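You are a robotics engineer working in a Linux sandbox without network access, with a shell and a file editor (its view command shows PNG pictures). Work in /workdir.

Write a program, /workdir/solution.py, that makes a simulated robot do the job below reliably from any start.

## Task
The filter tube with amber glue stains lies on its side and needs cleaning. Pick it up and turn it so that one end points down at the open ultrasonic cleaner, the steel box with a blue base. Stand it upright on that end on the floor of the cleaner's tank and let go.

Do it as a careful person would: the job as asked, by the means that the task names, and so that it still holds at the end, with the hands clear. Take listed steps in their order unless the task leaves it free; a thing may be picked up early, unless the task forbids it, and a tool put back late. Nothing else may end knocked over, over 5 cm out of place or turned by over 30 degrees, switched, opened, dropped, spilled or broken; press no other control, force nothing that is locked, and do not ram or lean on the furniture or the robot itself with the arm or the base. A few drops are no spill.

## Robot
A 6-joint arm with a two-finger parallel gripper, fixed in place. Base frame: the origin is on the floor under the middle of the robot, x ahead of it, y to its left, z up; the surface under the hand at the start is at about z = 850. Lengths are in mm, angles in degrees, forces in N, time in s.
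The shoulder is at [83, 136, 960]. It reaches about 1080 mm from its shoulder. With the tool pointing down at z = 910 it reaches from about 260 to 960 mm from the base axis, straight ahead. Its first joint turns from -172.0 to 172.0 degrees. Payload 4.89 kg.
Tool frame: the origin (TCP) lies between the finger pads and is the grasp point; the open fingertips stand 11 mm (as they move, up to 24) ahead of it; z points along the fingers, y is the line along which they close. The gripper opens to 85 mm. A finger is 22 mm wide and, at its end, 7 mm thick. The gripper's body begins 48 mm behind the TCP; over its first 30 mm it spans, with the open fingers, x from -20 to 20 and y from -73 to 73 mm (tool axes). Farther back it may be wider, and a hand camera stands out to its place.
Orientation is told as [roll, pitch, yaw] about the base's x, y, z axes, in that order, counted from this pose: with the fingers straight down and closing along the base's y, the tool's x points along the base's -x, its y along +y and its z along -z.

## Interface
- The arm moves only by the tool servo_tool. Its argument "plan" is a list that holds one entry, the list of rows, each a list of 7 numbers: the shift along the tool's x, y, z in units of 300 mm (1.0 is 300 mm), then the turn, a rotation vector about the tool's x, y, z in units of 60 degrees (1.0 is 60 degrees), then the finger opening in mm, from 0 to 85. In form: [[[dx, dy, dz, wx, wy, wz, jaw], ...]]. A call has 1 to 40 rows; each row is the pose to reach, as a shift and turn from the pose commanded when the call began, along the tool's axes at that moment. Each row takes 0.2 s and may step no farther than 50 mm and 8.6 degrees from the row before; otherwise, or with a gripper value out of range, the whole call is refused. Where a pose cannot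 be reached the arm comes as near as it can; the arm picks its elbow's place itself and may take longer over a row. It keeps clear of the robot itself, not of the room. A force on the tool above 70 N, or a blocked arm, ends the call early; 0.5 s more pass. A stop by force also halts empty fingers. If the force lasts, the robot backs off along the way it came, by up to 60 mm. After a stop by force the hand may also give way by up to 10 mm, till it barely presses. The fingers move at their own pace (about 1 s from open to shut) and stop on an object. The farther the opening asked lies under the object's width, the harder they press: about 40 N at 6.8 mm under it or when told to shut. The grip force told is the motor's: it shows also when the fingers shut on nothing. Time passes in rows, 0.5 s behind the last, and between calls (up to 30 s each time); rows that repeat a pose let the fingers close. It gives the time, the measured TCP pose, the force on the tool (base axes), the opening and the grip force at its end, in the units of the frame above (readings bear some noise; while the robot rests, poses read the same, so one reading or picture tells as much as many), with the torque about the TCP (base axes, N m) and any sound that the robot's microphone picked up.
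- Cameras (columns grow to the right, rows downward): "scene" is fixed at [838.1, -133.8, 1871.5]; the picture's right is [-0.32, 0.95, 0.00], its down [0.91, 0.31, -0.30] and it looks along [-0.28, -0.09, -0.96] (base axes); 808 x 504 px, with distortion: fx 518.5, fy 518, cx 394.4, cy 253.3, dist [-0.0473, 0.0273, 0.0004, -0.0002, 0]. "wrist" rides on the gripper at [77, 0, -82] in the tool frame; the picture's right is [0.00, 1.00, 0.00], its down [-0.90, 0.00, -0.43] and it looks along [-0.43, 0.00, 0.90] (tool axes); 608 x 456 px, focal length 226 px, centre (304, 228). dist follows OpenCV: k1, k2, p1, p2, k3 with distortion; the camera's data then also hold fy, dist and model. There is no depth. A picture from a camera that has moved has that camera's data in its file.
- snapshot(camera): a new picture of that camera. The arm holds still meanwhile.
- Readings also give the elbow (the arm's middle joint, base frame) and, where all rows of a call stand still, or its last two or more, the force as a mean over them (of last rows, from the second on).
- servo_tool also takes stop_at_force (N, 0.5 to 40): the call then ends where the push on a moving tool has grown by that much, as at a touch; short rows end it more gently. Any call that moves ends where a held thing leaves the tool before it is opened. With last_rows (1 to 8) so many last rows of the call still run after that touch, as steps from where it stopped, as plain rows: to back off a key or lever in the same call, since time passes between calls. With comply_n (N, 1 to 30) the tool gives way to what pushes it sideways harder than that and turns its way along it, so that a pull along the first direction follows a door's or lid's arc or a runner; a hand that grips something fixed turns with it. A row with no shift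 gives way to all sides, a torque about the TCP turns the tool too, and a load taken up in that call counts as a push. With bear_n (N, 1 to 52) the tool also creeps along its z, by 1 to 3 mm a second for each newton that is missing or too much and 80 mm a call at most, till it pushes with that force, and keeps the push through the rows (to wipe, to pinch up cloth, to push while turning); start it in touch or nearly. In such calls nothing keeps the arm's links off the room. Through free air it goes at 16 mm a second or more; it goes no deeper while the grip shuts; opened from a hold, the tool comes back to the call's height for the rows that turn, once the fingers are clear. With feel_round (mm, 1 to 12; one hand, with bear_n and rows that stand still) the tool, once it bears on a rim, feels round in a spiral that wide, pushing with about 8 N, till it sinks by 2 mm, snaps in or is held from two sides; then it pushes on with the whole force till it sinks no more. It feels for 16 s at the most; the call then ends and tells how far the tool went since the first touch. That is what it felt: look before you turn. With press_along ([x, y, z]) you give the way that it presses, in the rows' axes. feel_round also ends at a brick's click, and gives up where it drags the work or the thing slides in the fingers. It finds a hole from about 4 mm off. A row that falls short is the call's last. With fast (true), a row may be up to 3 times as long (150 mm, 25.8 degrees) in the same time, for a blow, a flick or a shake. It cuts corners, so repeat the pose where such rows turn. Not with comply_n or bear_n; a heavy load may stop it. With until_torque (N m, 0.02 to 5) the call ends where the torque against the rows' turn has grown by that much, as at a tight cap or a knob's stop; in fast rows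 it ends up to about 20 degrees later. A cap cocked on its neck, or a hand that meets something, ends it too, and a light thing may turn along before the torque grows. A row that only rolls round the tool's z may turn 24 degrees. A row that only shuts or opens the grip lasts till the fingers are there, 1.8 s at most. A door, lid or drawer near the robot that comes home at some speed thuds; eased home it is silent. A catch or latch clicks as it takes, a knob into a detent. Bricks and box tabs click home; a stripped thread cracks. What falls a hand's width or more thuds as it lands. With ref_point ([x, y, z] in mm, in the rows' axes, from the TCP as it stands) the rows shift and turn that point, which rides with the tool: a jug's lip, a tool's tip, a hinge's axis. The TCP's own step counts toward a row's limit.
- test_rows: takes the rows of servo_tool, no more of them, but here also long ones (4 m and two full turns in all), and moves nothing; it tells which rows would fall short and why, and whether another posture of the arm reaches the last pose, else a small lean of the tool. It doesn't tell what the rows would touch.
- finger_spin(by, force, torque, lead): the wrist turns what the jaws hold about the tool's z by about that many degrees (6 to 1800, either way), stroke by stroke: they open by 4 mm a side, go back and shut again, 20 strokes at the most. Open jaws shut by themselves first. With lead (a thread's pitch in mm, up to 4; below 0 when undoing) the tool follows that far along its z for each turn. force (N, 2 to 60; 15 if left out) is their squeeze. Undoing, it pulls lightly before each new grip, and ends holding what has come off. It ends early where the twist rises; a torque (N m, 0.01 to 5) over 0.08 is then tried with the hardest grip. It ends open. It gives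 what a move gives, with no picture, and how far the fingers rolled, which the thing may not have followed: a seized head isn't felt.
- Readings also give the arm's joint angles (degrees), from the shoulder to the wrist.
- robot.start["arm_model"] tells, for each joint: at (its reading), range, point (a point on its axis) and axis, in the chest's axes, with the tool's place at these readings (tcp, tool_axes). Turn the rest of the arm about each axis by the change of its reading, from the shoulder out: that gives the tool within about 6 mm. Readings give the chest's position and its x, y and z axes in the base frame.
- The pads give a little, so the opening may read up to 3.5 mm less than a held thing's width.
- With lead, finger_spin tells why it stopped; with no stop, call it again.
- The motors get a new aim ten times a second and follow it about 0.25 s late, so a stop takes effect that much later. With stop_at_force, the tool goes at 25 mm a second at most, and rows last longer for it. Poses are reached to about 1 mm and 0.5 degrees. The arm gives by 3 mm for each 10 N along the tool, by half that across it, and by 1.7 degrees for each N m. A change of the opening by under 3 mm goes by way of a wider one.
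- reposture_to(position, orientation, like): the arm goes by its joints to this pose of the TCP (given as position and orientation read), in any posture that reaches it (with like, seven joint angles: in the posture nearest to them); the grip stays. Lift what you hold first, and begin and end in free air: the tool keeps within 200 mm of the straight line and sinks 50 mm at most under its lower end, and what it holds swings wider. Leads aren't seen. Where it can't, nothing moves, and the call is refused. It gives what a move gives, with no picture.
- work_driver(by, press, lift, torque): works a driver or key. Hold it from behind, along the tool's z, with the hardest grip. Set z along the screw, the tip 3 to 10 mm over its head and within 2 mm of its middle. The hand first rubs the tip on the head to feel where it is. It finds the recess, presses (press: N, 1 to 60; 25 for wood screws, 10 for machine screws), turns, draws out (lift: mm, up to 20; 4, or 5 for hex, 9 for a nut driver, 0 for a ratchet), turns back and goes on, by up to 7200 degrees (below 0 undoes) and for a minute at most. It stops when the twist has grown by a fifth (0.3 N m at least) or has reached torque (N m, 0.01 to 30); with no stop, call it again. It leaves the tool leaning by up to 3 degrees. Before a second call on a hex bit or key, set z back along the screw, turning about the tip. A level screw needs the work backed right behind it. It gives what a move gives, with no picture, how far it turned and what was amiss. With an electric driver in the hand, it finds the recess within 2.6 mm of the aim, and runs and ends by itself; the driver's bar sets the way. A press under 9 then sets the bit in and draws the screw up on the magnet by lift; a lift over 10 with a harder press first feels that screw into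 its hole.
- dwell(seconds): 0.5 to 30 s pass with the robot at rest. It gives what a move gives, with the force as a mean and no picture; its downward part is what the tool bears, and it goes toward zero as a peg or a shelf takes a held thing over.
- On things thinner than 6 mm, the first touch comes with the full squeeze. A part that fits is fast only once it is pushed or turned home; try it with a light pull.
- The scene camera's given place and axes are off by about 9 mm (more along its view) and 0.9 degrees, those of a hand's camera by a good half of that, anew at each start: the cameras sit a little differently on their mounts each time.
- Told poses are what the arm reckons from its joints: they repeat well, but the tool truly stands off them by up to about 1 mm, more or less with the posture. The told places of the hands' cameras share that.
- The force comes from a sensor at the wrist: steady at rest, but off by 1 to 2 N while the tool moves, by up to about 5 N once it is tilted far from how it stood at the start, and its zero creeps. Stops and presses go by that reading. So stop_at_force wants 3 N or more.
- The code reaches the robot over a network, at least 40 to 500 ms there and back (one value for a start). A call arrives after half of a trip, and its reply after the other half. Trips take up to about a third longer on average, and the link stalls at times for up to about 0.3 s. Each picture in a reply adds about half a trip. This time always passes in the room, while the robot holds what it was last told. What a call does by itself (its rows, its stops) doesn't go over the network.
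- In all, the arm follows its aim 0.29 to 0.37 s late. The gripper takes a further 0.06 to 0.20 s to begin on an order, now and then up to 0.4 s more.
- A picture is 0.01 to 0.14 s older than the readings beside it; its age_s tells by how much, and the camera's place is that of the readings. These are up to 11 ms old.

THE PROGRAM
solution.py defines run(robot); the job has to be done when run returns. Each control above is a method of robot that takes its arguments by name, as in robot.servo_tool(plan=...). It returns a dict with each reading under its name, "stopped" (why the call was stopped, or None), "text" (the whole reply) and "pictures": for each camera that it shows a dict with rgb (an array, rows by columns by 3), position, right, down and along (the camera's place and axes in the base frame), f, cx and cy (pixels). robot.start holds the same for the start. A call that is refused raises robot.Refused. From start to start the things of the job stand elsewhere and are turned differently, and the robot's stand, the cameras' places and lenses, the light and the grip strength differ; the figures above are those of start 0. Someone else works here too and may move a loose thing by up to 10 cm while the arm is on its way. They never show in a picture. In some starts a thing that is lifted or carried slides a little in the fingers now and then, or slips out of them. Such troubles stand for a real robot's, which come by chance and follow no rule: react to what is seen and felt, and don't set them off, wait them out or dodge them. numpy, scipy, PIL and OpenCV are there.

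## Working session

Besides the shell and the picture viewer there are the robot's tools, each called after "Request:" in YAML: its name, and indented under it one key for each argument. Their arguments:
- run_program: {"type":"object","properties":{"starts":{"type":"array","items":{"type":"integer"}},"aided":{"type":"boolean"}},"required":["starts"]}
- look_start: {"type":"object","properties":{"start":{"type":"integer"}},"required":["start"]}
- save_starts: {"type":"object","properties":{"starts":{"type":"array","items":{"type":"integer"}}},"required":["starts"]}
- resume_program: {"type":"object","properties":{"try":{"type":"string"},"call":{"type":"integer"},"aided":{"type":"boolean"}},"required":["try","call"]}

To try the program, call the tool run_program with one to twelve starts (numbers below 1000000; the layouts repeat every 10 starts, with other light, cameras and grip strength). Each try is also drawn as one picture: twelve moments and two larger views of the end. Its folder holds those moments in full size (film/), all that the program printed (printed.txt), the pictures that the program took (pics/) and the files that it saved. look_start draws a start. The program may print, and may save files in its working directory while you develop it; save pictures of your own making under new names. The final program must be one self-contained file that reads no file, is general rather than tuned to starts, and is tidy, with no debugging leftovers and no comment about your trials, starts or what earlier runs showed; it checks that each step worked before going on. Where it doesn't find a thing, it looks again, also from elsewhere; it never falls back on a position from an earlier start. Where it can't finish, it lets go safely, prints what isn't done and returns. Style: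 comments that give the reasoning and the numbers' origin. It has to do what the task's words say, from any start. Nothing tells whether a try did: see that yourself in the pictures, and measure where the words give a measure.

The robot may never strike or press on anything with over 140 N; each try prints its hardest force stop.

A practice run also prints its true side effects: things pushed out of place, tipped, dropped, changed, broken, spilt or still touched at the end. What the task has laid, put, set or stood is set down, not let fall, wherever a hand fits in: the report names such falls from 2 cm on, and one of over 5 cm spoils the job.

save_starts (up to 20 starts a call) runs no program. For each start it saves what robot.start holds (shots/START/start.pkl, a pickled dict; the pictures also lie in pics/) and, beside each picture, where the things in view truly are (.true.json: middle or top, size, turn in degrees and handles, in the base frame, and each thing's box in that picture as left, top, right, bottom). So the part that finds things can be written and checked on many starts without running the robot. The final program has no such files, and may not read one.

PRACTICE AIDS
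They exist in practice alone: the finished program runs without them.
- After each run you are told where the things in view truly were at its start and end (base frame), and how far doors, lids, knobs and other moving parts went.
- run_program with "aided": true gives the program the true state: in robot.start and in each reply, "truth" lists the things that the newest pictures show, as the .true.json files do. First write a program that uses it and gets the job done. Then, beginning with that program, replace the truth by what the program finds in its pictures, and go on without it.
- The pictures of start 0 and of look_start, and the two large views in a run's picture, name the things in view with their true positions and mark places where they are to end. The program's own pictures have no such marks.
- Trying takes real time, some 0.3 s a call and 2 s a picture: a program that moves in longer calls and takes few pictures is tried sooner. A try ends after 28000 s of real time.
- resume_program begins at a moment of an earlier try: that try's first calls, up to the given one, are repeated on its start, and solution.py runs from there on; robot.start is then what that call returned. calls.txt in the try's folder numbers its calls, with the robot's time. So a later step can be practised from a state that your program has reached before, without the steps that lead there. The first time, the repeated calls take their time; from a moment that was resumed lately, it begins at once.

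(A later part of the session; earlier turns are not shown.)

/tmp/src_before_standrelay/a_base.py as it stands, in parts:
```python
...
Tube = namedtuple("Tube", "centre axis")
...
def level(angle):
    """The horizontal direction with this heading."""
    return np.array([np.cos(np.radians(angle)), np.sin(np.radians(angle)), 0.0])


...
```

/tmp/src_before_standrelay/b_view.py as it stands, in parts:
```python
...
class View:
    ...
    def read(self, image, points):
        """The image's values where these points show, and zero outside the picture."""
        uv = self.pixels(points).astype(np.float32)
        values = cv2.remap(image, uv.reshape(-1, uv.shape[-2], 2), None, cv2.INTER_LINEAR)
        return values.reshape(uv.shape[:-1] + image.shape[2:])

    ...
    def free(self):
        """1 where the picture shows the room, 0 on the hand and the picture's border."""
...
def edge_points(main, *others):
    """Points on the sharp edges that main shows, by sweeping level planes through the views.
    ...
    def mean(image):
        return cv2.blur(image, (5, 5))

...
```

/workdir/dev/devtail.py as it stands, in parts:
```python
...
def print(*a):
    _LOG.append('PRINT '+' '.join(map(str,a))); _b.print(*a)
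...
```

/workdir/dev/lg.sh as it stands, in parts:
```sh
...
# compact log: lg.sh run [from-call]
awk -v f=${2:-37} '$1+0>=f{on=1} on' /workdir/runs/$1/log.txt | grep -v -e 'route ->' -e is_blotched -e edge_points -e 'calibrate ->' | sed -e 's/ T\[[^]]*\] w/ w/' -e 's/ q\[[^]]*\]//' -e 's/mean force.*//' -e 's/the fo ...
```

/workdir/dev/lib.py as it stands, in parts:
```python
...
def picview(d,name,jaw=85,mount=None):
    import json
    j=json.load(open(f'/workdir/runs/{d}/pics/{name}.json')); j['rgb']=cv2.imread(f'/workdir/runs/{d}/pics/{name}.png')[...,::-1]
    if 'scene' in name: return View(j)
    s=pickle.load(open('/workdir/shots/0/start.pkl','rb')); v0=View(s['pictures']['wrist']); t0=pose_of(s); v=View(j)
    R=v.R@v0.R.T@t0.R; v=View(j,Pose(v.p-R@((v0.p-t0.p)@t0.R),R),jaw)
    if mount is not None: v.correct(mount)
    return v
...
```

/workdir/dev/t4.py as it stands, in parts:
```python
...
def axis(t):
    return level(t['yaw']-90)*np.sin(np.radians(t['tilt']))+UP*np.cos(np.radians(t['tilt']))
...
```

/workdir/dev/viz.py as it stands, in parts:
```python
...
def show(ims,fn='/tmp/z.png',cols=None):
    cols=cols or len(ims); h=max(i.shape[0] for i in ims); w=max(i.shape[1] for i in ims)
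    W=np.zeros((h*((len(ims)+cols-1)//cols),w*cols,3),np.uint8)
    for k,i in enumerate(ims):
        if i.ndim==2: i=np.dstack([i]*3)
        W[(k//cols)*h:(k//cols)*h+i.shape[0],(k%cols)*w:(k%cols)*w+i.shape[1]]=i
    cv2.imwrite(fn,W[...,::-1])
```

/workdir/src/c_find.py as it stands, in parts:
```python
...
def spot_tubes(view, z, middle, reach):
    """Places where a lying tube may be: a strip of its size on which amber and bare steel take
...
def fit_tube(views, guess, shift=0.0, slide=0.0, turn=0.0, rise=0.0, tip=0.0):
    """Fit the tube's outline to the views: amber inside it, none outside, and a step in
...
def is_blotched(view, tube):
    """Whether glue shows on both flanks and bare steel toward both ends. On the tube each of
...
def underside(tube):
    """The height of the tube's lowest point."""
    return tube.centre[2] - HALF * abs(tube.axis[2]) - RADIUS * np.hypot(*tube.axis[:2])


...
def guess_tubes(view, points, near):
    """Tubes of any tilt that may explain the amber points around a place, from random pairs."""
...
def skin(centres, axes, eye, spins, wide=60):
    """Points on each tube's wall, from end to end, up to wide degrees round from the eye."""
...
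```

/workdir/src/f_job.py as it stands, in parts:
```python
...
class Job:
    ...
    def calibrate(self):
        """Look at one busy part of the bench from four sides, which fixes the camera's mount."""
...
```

View /workdir/runs/018_start206/film.png

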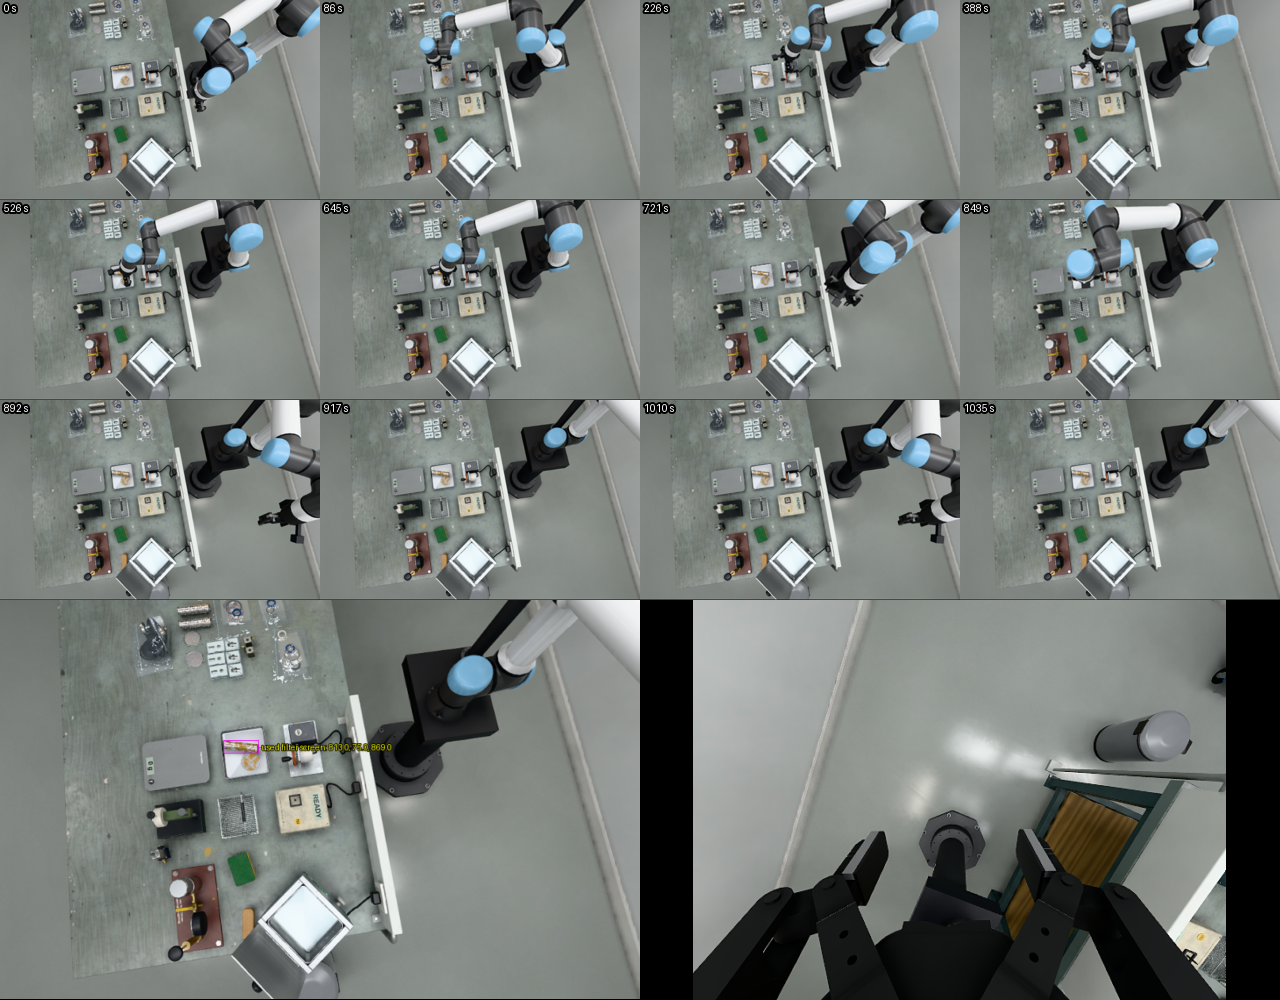

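```bash
cd /workdir && cp solution.py /tmp/sol_018.py; ls runs/018_start206 runs/018_start206/pics | head -90; sed -n 35,75p runs/018_start206/calls.txt | cut -c1-200
```

```text
runs/018_start206:
calls.txt
film
film.png
pics
printed.txt
solution.py

runs/018_start206/pics:
000_scene.json
000_scene.png
000_wrist.json
000_wrist.png
003_scene.json
003_scene.png
005_wrist.json
005_wrist.png
008_wrist.json
008_wrist.png
012_wrist.json
012_wrist.png
015_wrist.json
015_wrist.png
016_scene.json
016_scene.png
019_wrist.json
019_wrist.png
021_wrist.json
021_wrist.png
023_wrist.json
023_wrist.png
024_scene.json
024_scene.png
027_wrist.json
027_wrist.png
029_wrist.json
029_wrist.png
031_wrist.json
031_wrist.png
034_wrist.json
034_wrist.png
036_wrist.json
036_wrist.png
038_wrist.json
038_wrist.png
041_wrist.json
041_wrist.png
043_wrist.json
043_wrist.png
048_wrist.json
048_wrist.png
055_wrist.json
055_wrist.png
058_wrist.json
058_wrist.png
073_scene.json
073_scene.png
075_wrist.json
075_wrist.png
077_wrist.json
077_wrist.png
080_wrist.json
080_wrist.png
084_wrist.json
084_wrist.png
086_wrist.json
086_wrist.png
088_wrist.json
088_wrist.png
090_wrist.json
090_wrist.png
093_wrist.json
093_wrist.png
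099_wrist.json
099_wrist.png
105_wrist.json
105_wrist.png
108_wrist.json
108_wrist.png
113_scene.json
113_scene.png
117_wrist.json
117_wrist.png
119_wrist.json
119_wrist.png
121_wrist.json
121_wrist.png
123_wrist.json
123_wrist.png
125_wrist.json
35 68.7 s servo_tool
36 69.0 s snapshot
37 81.0 s servo_tool
38 83.1 s servo_tool
39 85.8 s servo_tool
40 86.1 s snapshot
41 87.7 s servo_tool
42 90.2 s servo_tool
43 92.0 s servo_tool
44 95.3 s servo_tool
45 95.6 s snapshot
46 97.5 s servo_tool
47 97.8 s snapshot
48 100.4 s servo_tool
49 104.1 s servo_tool
50 110.9 s servo_tool
51 117.1 s servo_tool
52 119.2 s servo_tool
53 120.9 s servo_tool
54 123.7 s servo_tool
55 125.2 s servo_tool
56 127.8 s servo_tool
57 129.7 s servo_tool
58 130.0 s snapshot
59 133.8 s servo_tool
60 134.1 s snapshot
61 135.8 s servo_tool
62 136.1 s snapshot
63 137.8 s servo_tool
64 138.0 s snapshot
65 148.5 s servo_tool
66 149.7 s servo_tool
67 149.9 s snapshot
68 151.6 s servo_tool
69 151.9 s snapshot
70 153.8 s servo_tool
71 154.0 s snapshot
72 156.3 s servo_tool
73 156.6 s snapshot
74 159.3 s servo_tool
75 159.6 s snapshot
```

```bash
cd /workdir/dev && ls ../runs/018_start206/pics | grep png | sed -n 1,40p | tr '\n' ' '; cat ../runs/018_start206/pics/058_wrist.json | head -30; cat viz.py | head -40
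```

```text
000_scene.png 000_wrist.png 003_scene.png 005_wrist.png 008_wrist.png 012_wrist.png 015_wrist.png 016_scene.png 019_wrist.png 021_wrist.png 023_wrist.png 024_scene.png 027_wrist.png 029_wrist.png 031_wrist.png 034_wrist.png 036_wrist.png 038_wrist.png 041_wrist.png 043_wrist.png 048_wrist.png 055_wrist.png 058_wrist.png 073_scene.png 075_wrist.png 077_wrist.png 080_wrist.png 084_wrist.png 086_wrist.png 088_wrist.png 090_wrist.png 093_wrist.png 099_wrist.png 105_wrist.png 108_wrist.png 113_scene.png 117_wrist.png 119_wrist.png 121_wrist.png 123_wrist.png {"position": [732.3, 51.9, 953.0], "right": [-0.0004, 1.0, 0.001], "down": [0.9024, -0.0001, 0.4309], "along": [0.4309, 0.0011, -0.9024], "f": 226.0, "cx": 304.0, "cy": 228.0, "age_s": 0.033}from lib0 import *
def proj(pic,P):
    P=np.atleast_2d(np.asarray(P,float))
    R=np.array([pic['right'],pic['down'],pic['along']]); c=(P-np.array(pic['position']))@R.T
    x,y=c[:,0]/c[:,2],c[:,1]/c[:,2]
    if 'dist' in pic:
        k1,k2,p1,p2,k3=pic['dist']; r2=x*x+y*y; g=1+k1*r2+k2*r2**2+k3*r2**3
        x,y=x*g+2*p1*x*y+p2*(r2+2*x*x), y*g+p1*(r2+2*y*y)+2*p2*x*y
    return np.column_stack([pic['f']*x+pic['cx'],pic.get('fy',pic['f'])*y+pic['cy']])
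def rectify(pic,o,ex,ey,xr,yr,s=4,grid=10,gamma=1):
    xs=np.arange(xr[0],xr[1],1/s); ys=np.arange(yr[0],yr[1],1/s)
    X,Y=np.meshgrid(xs,ys)
    uv=proj(pic,np.asarray(o)+X.reshape(-1,1)*ex+Y.reshape(-1,1)*ey).astype(np.float32)
    im=cv2.remap(np.ascontiguousarray(pic['rgb']),uv[:,0].reshape(X.shape),uv[:,1].reshape(X.shape),cv2.INTER_CUBIC)
    im=(255*(im/255.)**gamma).astype(np.uint8)
    if grid:
        ov=im.copy()
        for x in range(int(np.ceil(xr[0]/grid)*grid),int(xr[1]),grid):
            u=int((x-xr[0])*s); cv2.line(ov,(u,0),(u,im.shape[0]),(255,0,0) if x%(5*grid)==0 else (255,255,0),1)
            if x%(2*grid)==0: cv2.putText(im,str(x),(u+1,12),0,.4,(255,0,255));cv2.putText(ov,str(x),(u+1,12),0,.4,(255,0,255))
        for y in range(int(np.ceil(yr[0]/grid)*grid),int(yr[1]),grid):
            u=int((y-yr[0])*s); cv2.line(ov,(0,u),(im.shape[1],u),(255,0,0) if y%(5*grid)==0 else (255,255,0),1)
            if y%(2*grid)==0: cv2.putText(im,str(y),(1,u-1),0,.4,(255,0,255));cv2.putText(ov,str(y),(1,u-1),0,.4,(255,0,255))
        im=cv2.addWeighted(im,.6,ov,.4,0)
    return im
def show(ims,fn='/tmp/z.png',cols=None):
    cols=cols or len(ims); h=max(i.shape[0] for i in ims); w=max(i.shape[1] for i in ims)
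    W=np.zeros((h*((len(ims)+cols-1)//cols),w*cols,3),np.uint8)
    for k,i in enumerate(ims):
        if i.ndim==2: i=np.dstack([i]*3)
        W[(k//cols)*h:(k//cols)*h+i.shape[0],(k%cols)*w:(k%cols)*w+i.shape[1]]=i
    cv2.imwrite(fn,W[...,::-1])
```

```bash
cd /workdir/dev && cat > /tmp/v.py <<'EOF'
from lib import *
d='018_start206'
ims=[cv2.imread(f'/workdir/runs/{d}/pics/{n}_wrist.png')[...,::-1] for n in ('034','048','055','058','075','084','086','090','093')]
show(ims,cols=3)
EOF
PYTHONPATH=. python /tmp/v.py
```

```text
Traceback (most recent call last):
  File "/tmp/v.py", line 1, in <module>
    from lib import *
  File "/workdir/dev/lib.py", line 2, in <module>
    exec(''.join(open(f).read() for f in sorted(glob.glob('/workdir/src/*.py'))))
    ~~~~^^^^^^^^^^^^^^^^^^^^^^^^^^^^^^^^^^^^^^^^^^^^^^^^^^^^^^^^^^^^^^^^^^^^^^^^^
  File "<string>", line 12, in <module>
ModuleNotFoundError: No module named 'cv2'
```

View /tmp/z.png

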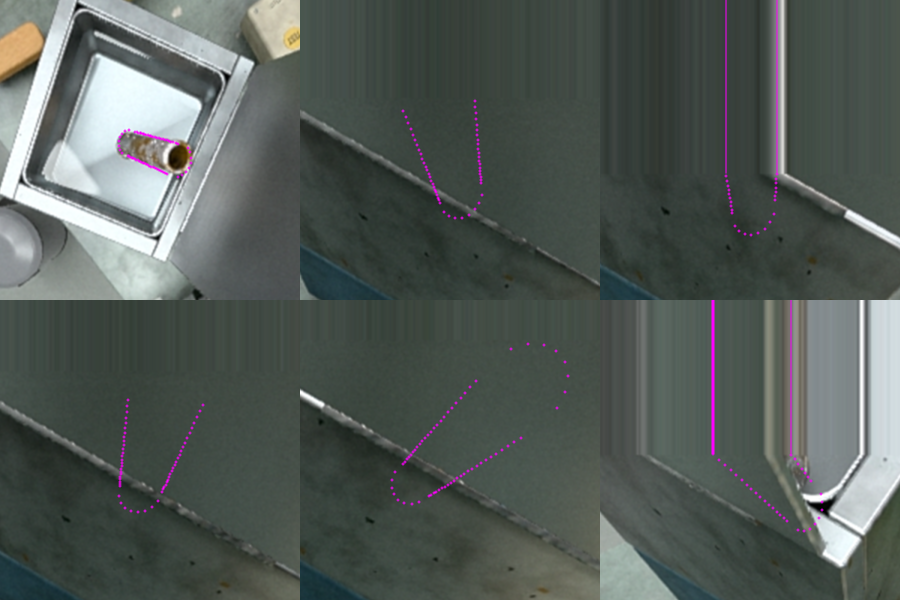

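```bash
cd /workdir/dev && cp /tmp/v.py v.py && python v.py
```

```text
(no output)
```

View /tmp/z.png

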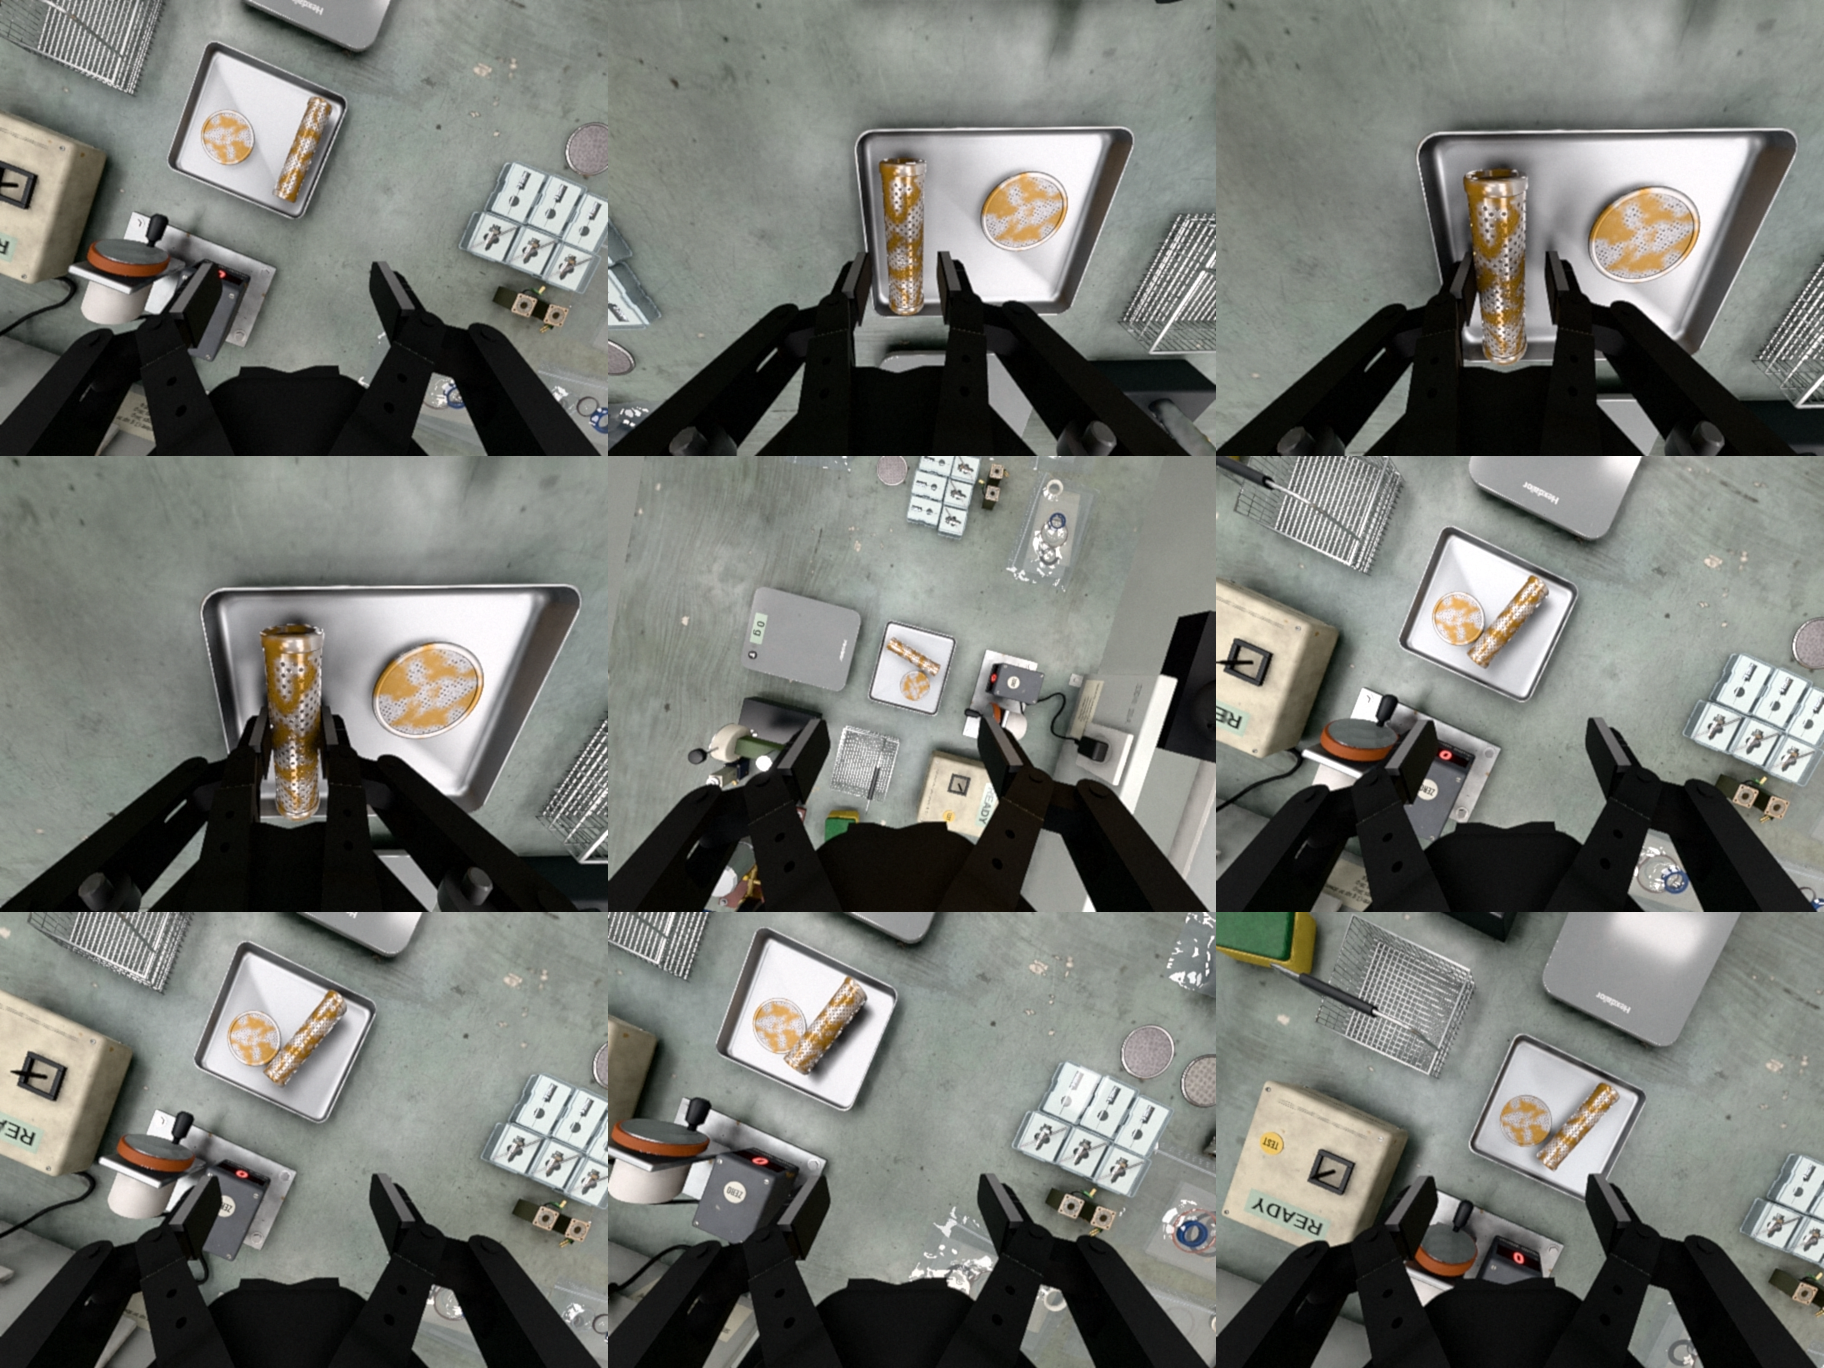

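```bash
cd /workdir/dev && sed -n 76,125p ../runs/018_start206/calls.txt | awk '{printf "%s:%s:%s ", $1,$2,substr($4,1,2)}'; echo; cat > t40.py <<'EOF'
from lib import *
d='018_start206'
cal=[picview(d,n+'_wrist') for n in ('005','008','012','015','019','027','034','041','043')]
m=calibrate(cal); print(m)
V=lambda *n:[picview(d,k+'_wrist',mount=m) for k in n]
wide=V('075','077','080'); views=V('084','086','088','090','093')
g=Tube(np.array([813,75,868.]),level(-16))
print(spot_tubes(wide[0],864.5,g.centre,200)[:3])
close=edge_points(*views[:3])
for gg in [g]+guess_tubes(views[0],close,g.centre):
    t,s=fit_tube(views,fit_tube(views,gg,8,8,8,10,10)[0],2,2,2,3,3)
    print(gg.centre,gg.axis,'->',t.centre,t.axis,s,underside(t),[is_blotched(v,t) for v in views])
    for v in views:
        wall = skin(t.centre[None], t.axis[None], v.p, np.zeros(1)).reshape(-1, 13, 3)
        glue, steel = [v.read(np.float32(mask) * v.free(), wall) for mask in (v.amber > 0.2, np.ptp(v.tint, axis=2) < 0.2)]
        print('   ',np.array([p.mean() for p in np.array_split(glue, 2, axis=1) + np.array_split(steel, 2)]))
EOF
python t40.py
```

```text
76:172.4:se 77:176.3:se 78:178.3:se 79:181.1:se 80:181.3:sn 81:182.9:se 82:185.4:se 83:188.0:se 84:191.3:se 85:191.6:sn 86:193.7:se 87:194.0:sn 88:196.6:se 89:198.7:se 90:201.7:se 91:203.6:se 92:203.8:sn 93:213.4:se 94:215.0:se 95:215.2:sn 96:216.9:se 97:217.2:sn 98:218.9:se 99:219.2:sn 100:224.1:se 101:224.4:sn 102:226.1:se 103:226.3:sn 104:228.2:se 105:228.5:sn 106:230.4:se 107:230.7:sn 108:233.3:se 109:233.6:sn 110:242.6:se 111:242.8:sn 112:252.1:se 113:254.3:se 114:254.5:sn 115:256.2:se 116:256.5:sn 117:258.2:se 118:258.5:sn 119:269.2:se 120:271.1:se 121:271.4:sn 122:273.1:se 123:273.4:sn 124:275.2:se 125:275.5:sn 
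[  5.57   3.52 -18.94   0.11   0.16   0.83]
[(0.5975257754325867, array([821.55,  65.88, 864.5 ]), 170), (0.3918458819389343, array([789.97, 117.14, 864.5 ]), 80), (0.15180625021457672, array([880.88,  82.43, 864.5 ]), 30)]
[813.  75. 868.] [ 0.96 -0.28  0.  ] -> [808.03  71.21 866.09] [ 0.96 -0.29  0.04] 0.6840889801928237 849.106592565324 [np.True_, np.True_, np.True_, np.True_, np.True_]
    [0.4  0.51 0.37 0.39]
    [0.38 0.48 0.37 0.41]
    [0.41 0.47 0.4  0.36]
    [0.35 0.42 0.38 0.52]
    [0.44 0.41 0.45 0.33]
[809.79  76.86 862.95] [-0.97  0.24  0.03] -> [808.05  71.21 866.02] [-0.96  0.29 -0.04] 0.6833496072301475 849.0562461113888 [np.True_, np.True_, np.True_, np.True_, np.True_]
    [0.49 0.4  0.39 0.37]
    [0.47 0.38 0.41 0.37]
    [0.46 0.41 0.36 0.4 ]
    [0.44 0.32 0.52 0.38]
    [0.4  0.46 0.33 0.45]
[772.36 122.8  850.81] [-0.32 -0.9   0.3 ] -> [778.66 123.61 856.07] [-0.22 -0.79  0.57] 0.40891799034180976 811.6159133289234 [np.True_, np.True_, np.True_, np.True_, np.True_]
    [0.41 0.36 0.56 0.35]
    [0.42 0.34 0.62 0.3 ]
    [0.38 0.33 0.59 0.41]
    [0.34 0.45 0.56 0.32]
    [0.35 0.32 0.61 0.46]
```

```bash
cd /workdir/dev && ls ../runs/018_start206/pics | grep png | sed -n 33,75p | tr '\n' ' '; cat > v.py <<'EOF'
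from lib import *
d='018_start206'
ims=[cv2.imread(f'/workdir/runs/{d}/pics/{n}_wrist.png')[...,::-1] for n in ('099','105','108','117','123','125')]
show(ims,cols=3)
EOF
python v.py
```

```text
099_wrist.png 105_wrist.png 108_wrist.png 113_scene.png 117_wrist.png 119_wrist.png 121_wrist.png 123_wrist.png 125_wrist.png 128_wrist.png 130_wrist.png 132_wrist.png 135_wrist.png 138_wrist.png 141_wrist.png 143_wrist.png 147_wrist.png 149_wrist.png 151_wrist.png 153_wrist.png 155_wrist.png 156_scene.png 158_wrist.png 159_scene.png 161_wrist.png 162_scene.png 164_wrist.png 165_scene.png 168_wrist.png 169_scene.png 171_scene.png 174_wrist.png 176_wrist.png 179_wrist.png 181_wrist.png 183_wrist.png 185_wrist.png 187_wrist.png 189_wrist.png 192_wrist.png 195_wrist.png 197_wrist.png 199_wrist.png 
```

View /tmp/z.png

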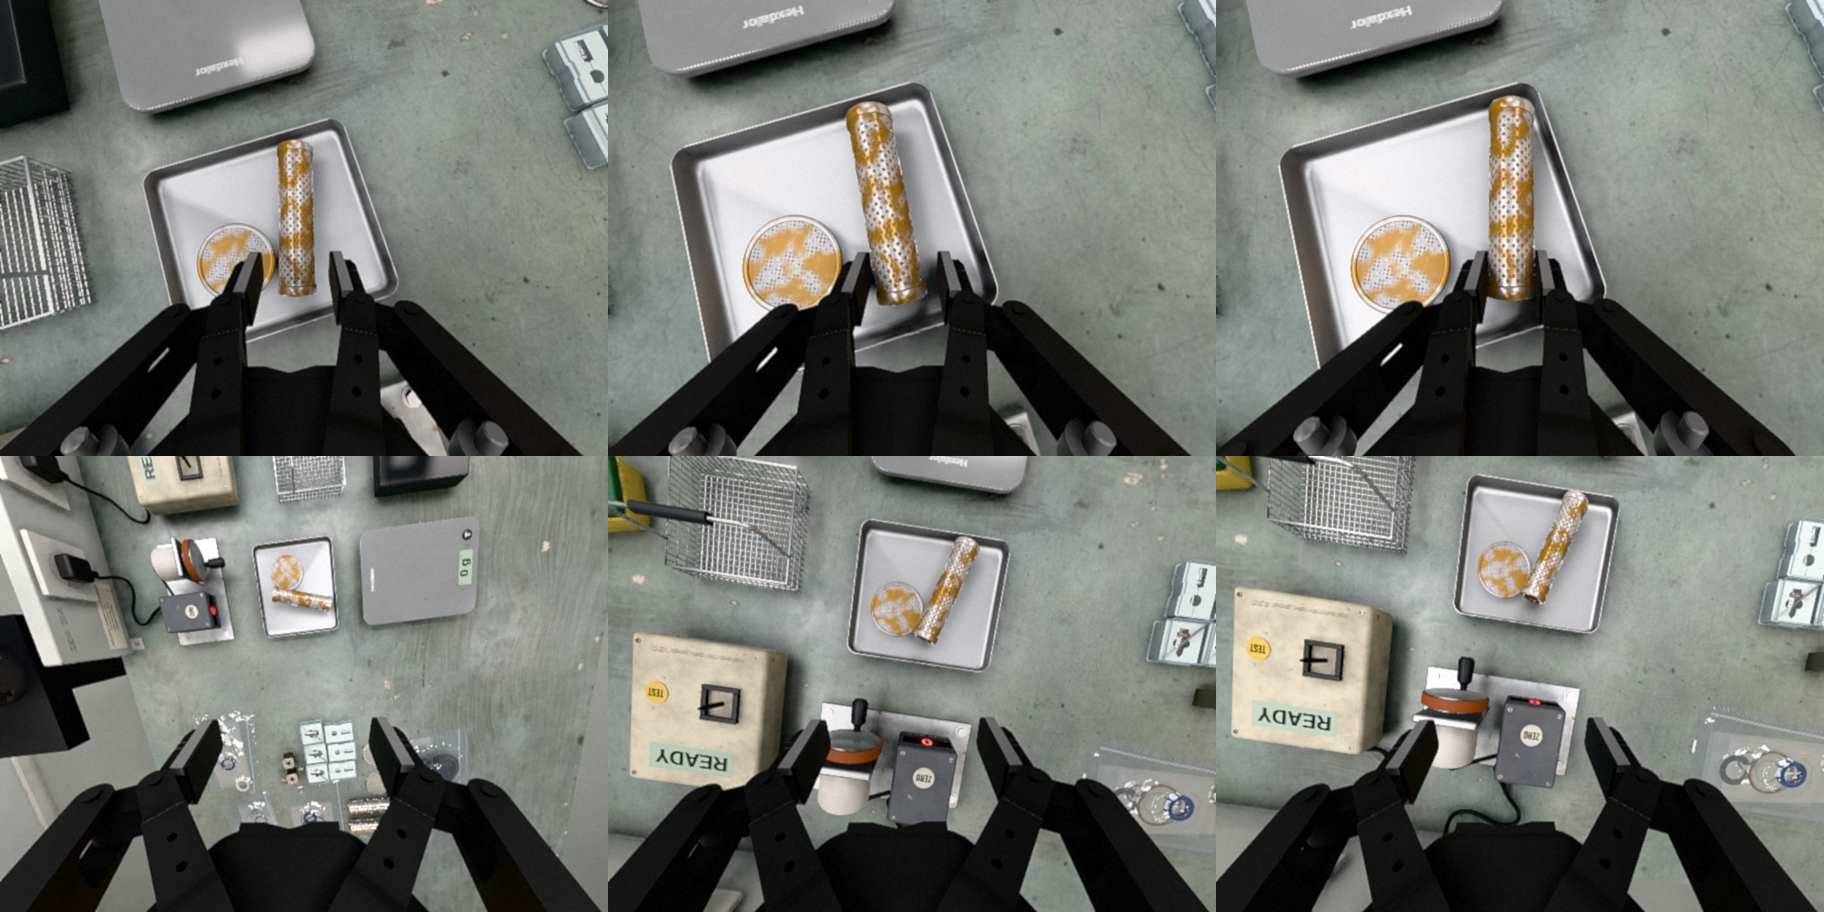

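```bash
cd /workdir/dev && sed -i "s/wide=V('075','077','080'); views=V('084','086','088','090','093')/wide=V('117','119','121'); views=V('123','125','128','130','132')/" t40.py && cat >> t40.py <<'EOF'
sc=picview(d,'113_scene'); print(spot_tubes(sc,864.5,np.array([60,0,0.]),1100)[:4])
print([v.p for v in views])
EOF
python t40.py
```

```text
[  5.57   3.52 -18.94   0.11   0.16   0.83]
[(0.5191205739974976, array([782.47, 115.38, 864.5 ]), 70), (0.36675018072128296, array([821.98,  68.34, 864.5 ]), 170), (0.14026065170764923, array([607.37, 175.82, 864.5 ]), 100)]
[813.  75. 868.] [ 0.96 -0.28  0.  ] -> [816.5   74.66 864.18] [ 0.96 -0.29 -0.03] 0.5672775592985325 847.862790802565 [np.True_, np.True_, np.True_, np.True_, np.True_]
    [0.31 0.45 0.36 0.58]
    [0.31 0.44 0.4  0.57]
    [0.32 0.44 0.33 0.6 ]
    [0.3  0.44 0.39 0.43]
    [0.3  0.45 0.36 0.62]
[817.8   94.56 854.27] [ 0.66 -0.71  0.23] -> [819.87  76.1  863.95] [ 0.7  -0.64  0.32] 0.42862874977408827 832.0496284805652 [np.True_, np.True_, np.True_, np.True_, np.True_]
    [0.37 0.36 0.45 0.62]
    [0.38 0.27 0.52 0.62]
    [0.34 0.42 0.41 0.65]
    [0.36 0.27 0.51 0.56]
    [0.34 0.5  0.38 0.6 ]
[782.59 141.93 842.96] [-0.63 -0.78  0.04] -> [781.69 129.54 847.89] [-0.27 -0.87  0.4 ] 0.3756691504164428 811.6748893420003 [np.True_, np.True_, np.True_, np.True_, np.True_]
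    [0.34 0.28 0.7  0.46]
    [0.32 0.29 0.76 0.41]
    [0.35 0.26 0.73 0.41]
    [0.3  0.32 0.81 0.35]
    [0.3  0.27 0.72 0.44]
[(0.41295936703681946, array([801.33,  96.62, 864.5 ]), 130), (0.20659421384334564, array([970.37, 406.82, 864.5 ]), 60), (0.15286506712436676, array([651.82, 135.59, 864.5 ]), 110), (0.1231711357831955, array([ 880. , -457.5,  864.5]), 90)]
[array([ 730.41,  102.11, 1134.09]), array([ 685.92,   94.81, 1133.29]), array([ 722.72,  146.4 , 1133.78]), array([ 636.32,  136.2 , 1133.78]), array([ 824.13,   67.91, 1133.19])]
```

```bash
cd /workdir && grep -h -e final_grasp -e 'place ->' -e any_grasp -e 'calibrate ->' -e PRINT runs/015_start106/log.txt runs/012_start*/log.txt | cut -c1-170 | head -24; echo; grep -h 'calibrate ->' -H runs/01[1-7]*/log.txt | awk -F: '{l[$1]=$2} END{for(k in l) print k,l[k]}' | sort | sed 's/runs.//; s/.log.txt//; s/calibrate ->//' | cut -c1-75; for s in 200 205 208; do sed -n 38,130p runs/018_start$s/calls.txt | awk '{printf "%s", substr($4,2,1)}'; echo; done
```

```text
  calibrate -> [ 0.93 -2.29 -0.68  0.06 -0.07  0.08] [0.5s]
  calibrate -> [ 0.86 -1.1  -1.99  0.13 -0.07  0.08] [0.3s]
  calibrate -> [ 1.   -1.09 -1.37  0.13 -0.07  0.06] [0.4s]
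  calibrate -> [ 0.2  -1.78 -1.25  0.07 -0.03  0.11] [0.9s]
  place -> (P[ 664.3  634.4 1045. ] h37 l58 s-1, 8.94) [0.2s]
  place -> (P[ 664.3  634.4 1049. ] h37 l58 s-1, 10.70) [0.2s]
  final_grasp -> (11.30, P[758.9  38.8 882. ] h-0 l32 s1, T[32.1  0.  35.4] h0.0 e32.0, 13.00, [ 0. 16. -0.]) [0.5s]
  place -> (P[ 663.8  634.1 1049. ] h37 l58 s-1, 10.52) [0.2s]
PRINT Done: the tube stands upright on the floor of the cleaner's tank.
  calibrate -> [ 0.05  4.13  2.31 -0.65 -0.27 -0.18] [0.4s]
  calibrate -> [-0.64  0.4  11.35 -0.71 -0.29  0.12] [0.2s]
  calibrate -> [-0.44  0.16 14.27 -0.69 -0.29  0.03] [0.4s]
  calibrate -> [-0.35 -0.16 14.48 -0.72 -0.3   0.03] [0.8s]
  place -> (P[ 837.   -67.3 1045. ] h27 l62 s-1, 1.25) [0.2s]
  place -> (P[ 837.   -67.3 1045. ] h27 l66 s-1, 1.25) [0.2s]
  place -> (P[ 847.7  -62.  1049. ] h27 l66 s-1, 3.80) [0.2s]
  place -> (P[ 837.   -67.3 1045. ] h27 l62 s1, 1.25) [0.1s]
  place -> (P[ 837.   -67.3 1045. ] h27 l66 s1, 1.25) [0.1s]
  place -> (P[ 828.3  -58.3 1049. ] h42 l66 s1, 3.80) [0.1s]
  final_grasp -> (10.90, P[ 592.7 -539.   881.6] h135 l24 s1, T[36.6  0.  30.8] h0.0 e24.0, 13.00, [7.83 7.73 0.  ]) [1.0s]
  place -> (P[ 839.1  -79.6 1050.1] h12 l66 s-1, 4.61) [0.2s]
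PRINT Done: the tube stands upright on the floor of the cleaner's tank.
  calibrate -> [ 4.47  2.71  3.28  0.13  0.15 -0.53] [0.3s]
  calibrate -> [ 3.05  2.38  4.4   0.13  0.16 -0.07] [0.2s]

011_start12    [-0.5  -3.45 -6.41  0.85  0.26 -0.16] [1.3s]
011_start22    [-1.84  3.65  5.43  0.2  -0.09 -0.49] [1.1s]
011_start6    [ 0.06 -5.24  0.25 -0.2   0.68  0.05] [0.9s]
012_start10    [-0.35 -0.16 14.48 -0.72 -0.3   0.03] [0.8s]
012_start11    [ 3.56  1.45  6.32  0.05  0.12 -0.11] [0.8s]
012_start13    [-1.88  1.47  2.15 -0.33  0.02  0.32] [0.8s]
012_start32    [-8.67  4.38  9.49 -0.21 -0.3   0.15] [1.0s]
013_start19    [-2.3   2.61 -1.33  0.21  0.31 -0.11] [0.8s]
013_start42    [ 5.34 -2.57 -5.27  0.18 -0.61 -0.34] [0.9s]
014_start20    [ 2.230e+00  4.460e+00  1.058e+01  5.900e-01  1.000e-02 -1.6
014_start21    [-0.24 -0.15  5.13 -0.15 -0.17  0.54] [0.8s]
014_start24    [-0.2  -1.07  8.86  0.55  0.34 -0.03] [0.9s]
014_start26    [-2.29 -1.39  0.4   0.56  0.05  0.73] [0.9s]
015_start100    [ 5.16  4.62 -1.37 -0.17  0.07  0.19] [1.1s]
015_start101    [-3.11 -1.19 -6.78  0.21 -0.25  0.07] [1.0s]
015_start102    [-3.31  2.79  1.1   0.23  0.1  -0.03] [1.2s]
015_start103    [  1.26   1.17 -14.69   0.35   0.12  -0.15] [1.1s]
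015_start104    [ 0.37 -0.02  2.3  -0.17  0.53  0.13] [1.0s]
015_start105    [-2.18  1.71 -9.07 -0.64  0.28  0.16] [1.4s]
015_start106    [ 0.2  -1.78 -1.25  0.07 -0.03  0.11] [0.9s]
015_start107    [ 5.23  3.51 -0.44 -0.02 -0.14  0.42] [0.9s]
015_start108    [ 4.3   1.13  1.13 -0.63 -0.29 -0.03] [1.1s]
015_start109    [ 1.7  -1.39 -2.15 -0.16  0.   -0.04] [1.2s]
016_start111    [ 0.49  1.91 -5.06 -0.12 -0.51 -0.39] [1.0s]
016_start115    [-2.91  2.87 -8.92 -0.17  0.18 -0.52] [1.1s]
017_start120    [-3.15  2.53 -2.46  0.07 -0.5  -0.38] [1.2s]
017_start125    [ 3.06  0.1  11.91 -0.24  0.26  0.58] [1.4s]
017_start128    [ 1.16  0.36  2.28 -0.26  0.01 -0.45] [1.4s]
eeneeeeneneeeeneeneneneeneneneneneeeneeeeneneeeeeneneneneneneneneneeeneeeneneeneneeeeeeenen
eeneeeeneneeeeneneneneeneneneneneeeneeeneneeeeneneneneneneneneneeeneeeneneeneeneneeeeeeeenen
eeneeneneneneneneneneneeeneeeneneeeeneneneneneneneneneeeneeeeneneeneeneneeeeeeenen
```

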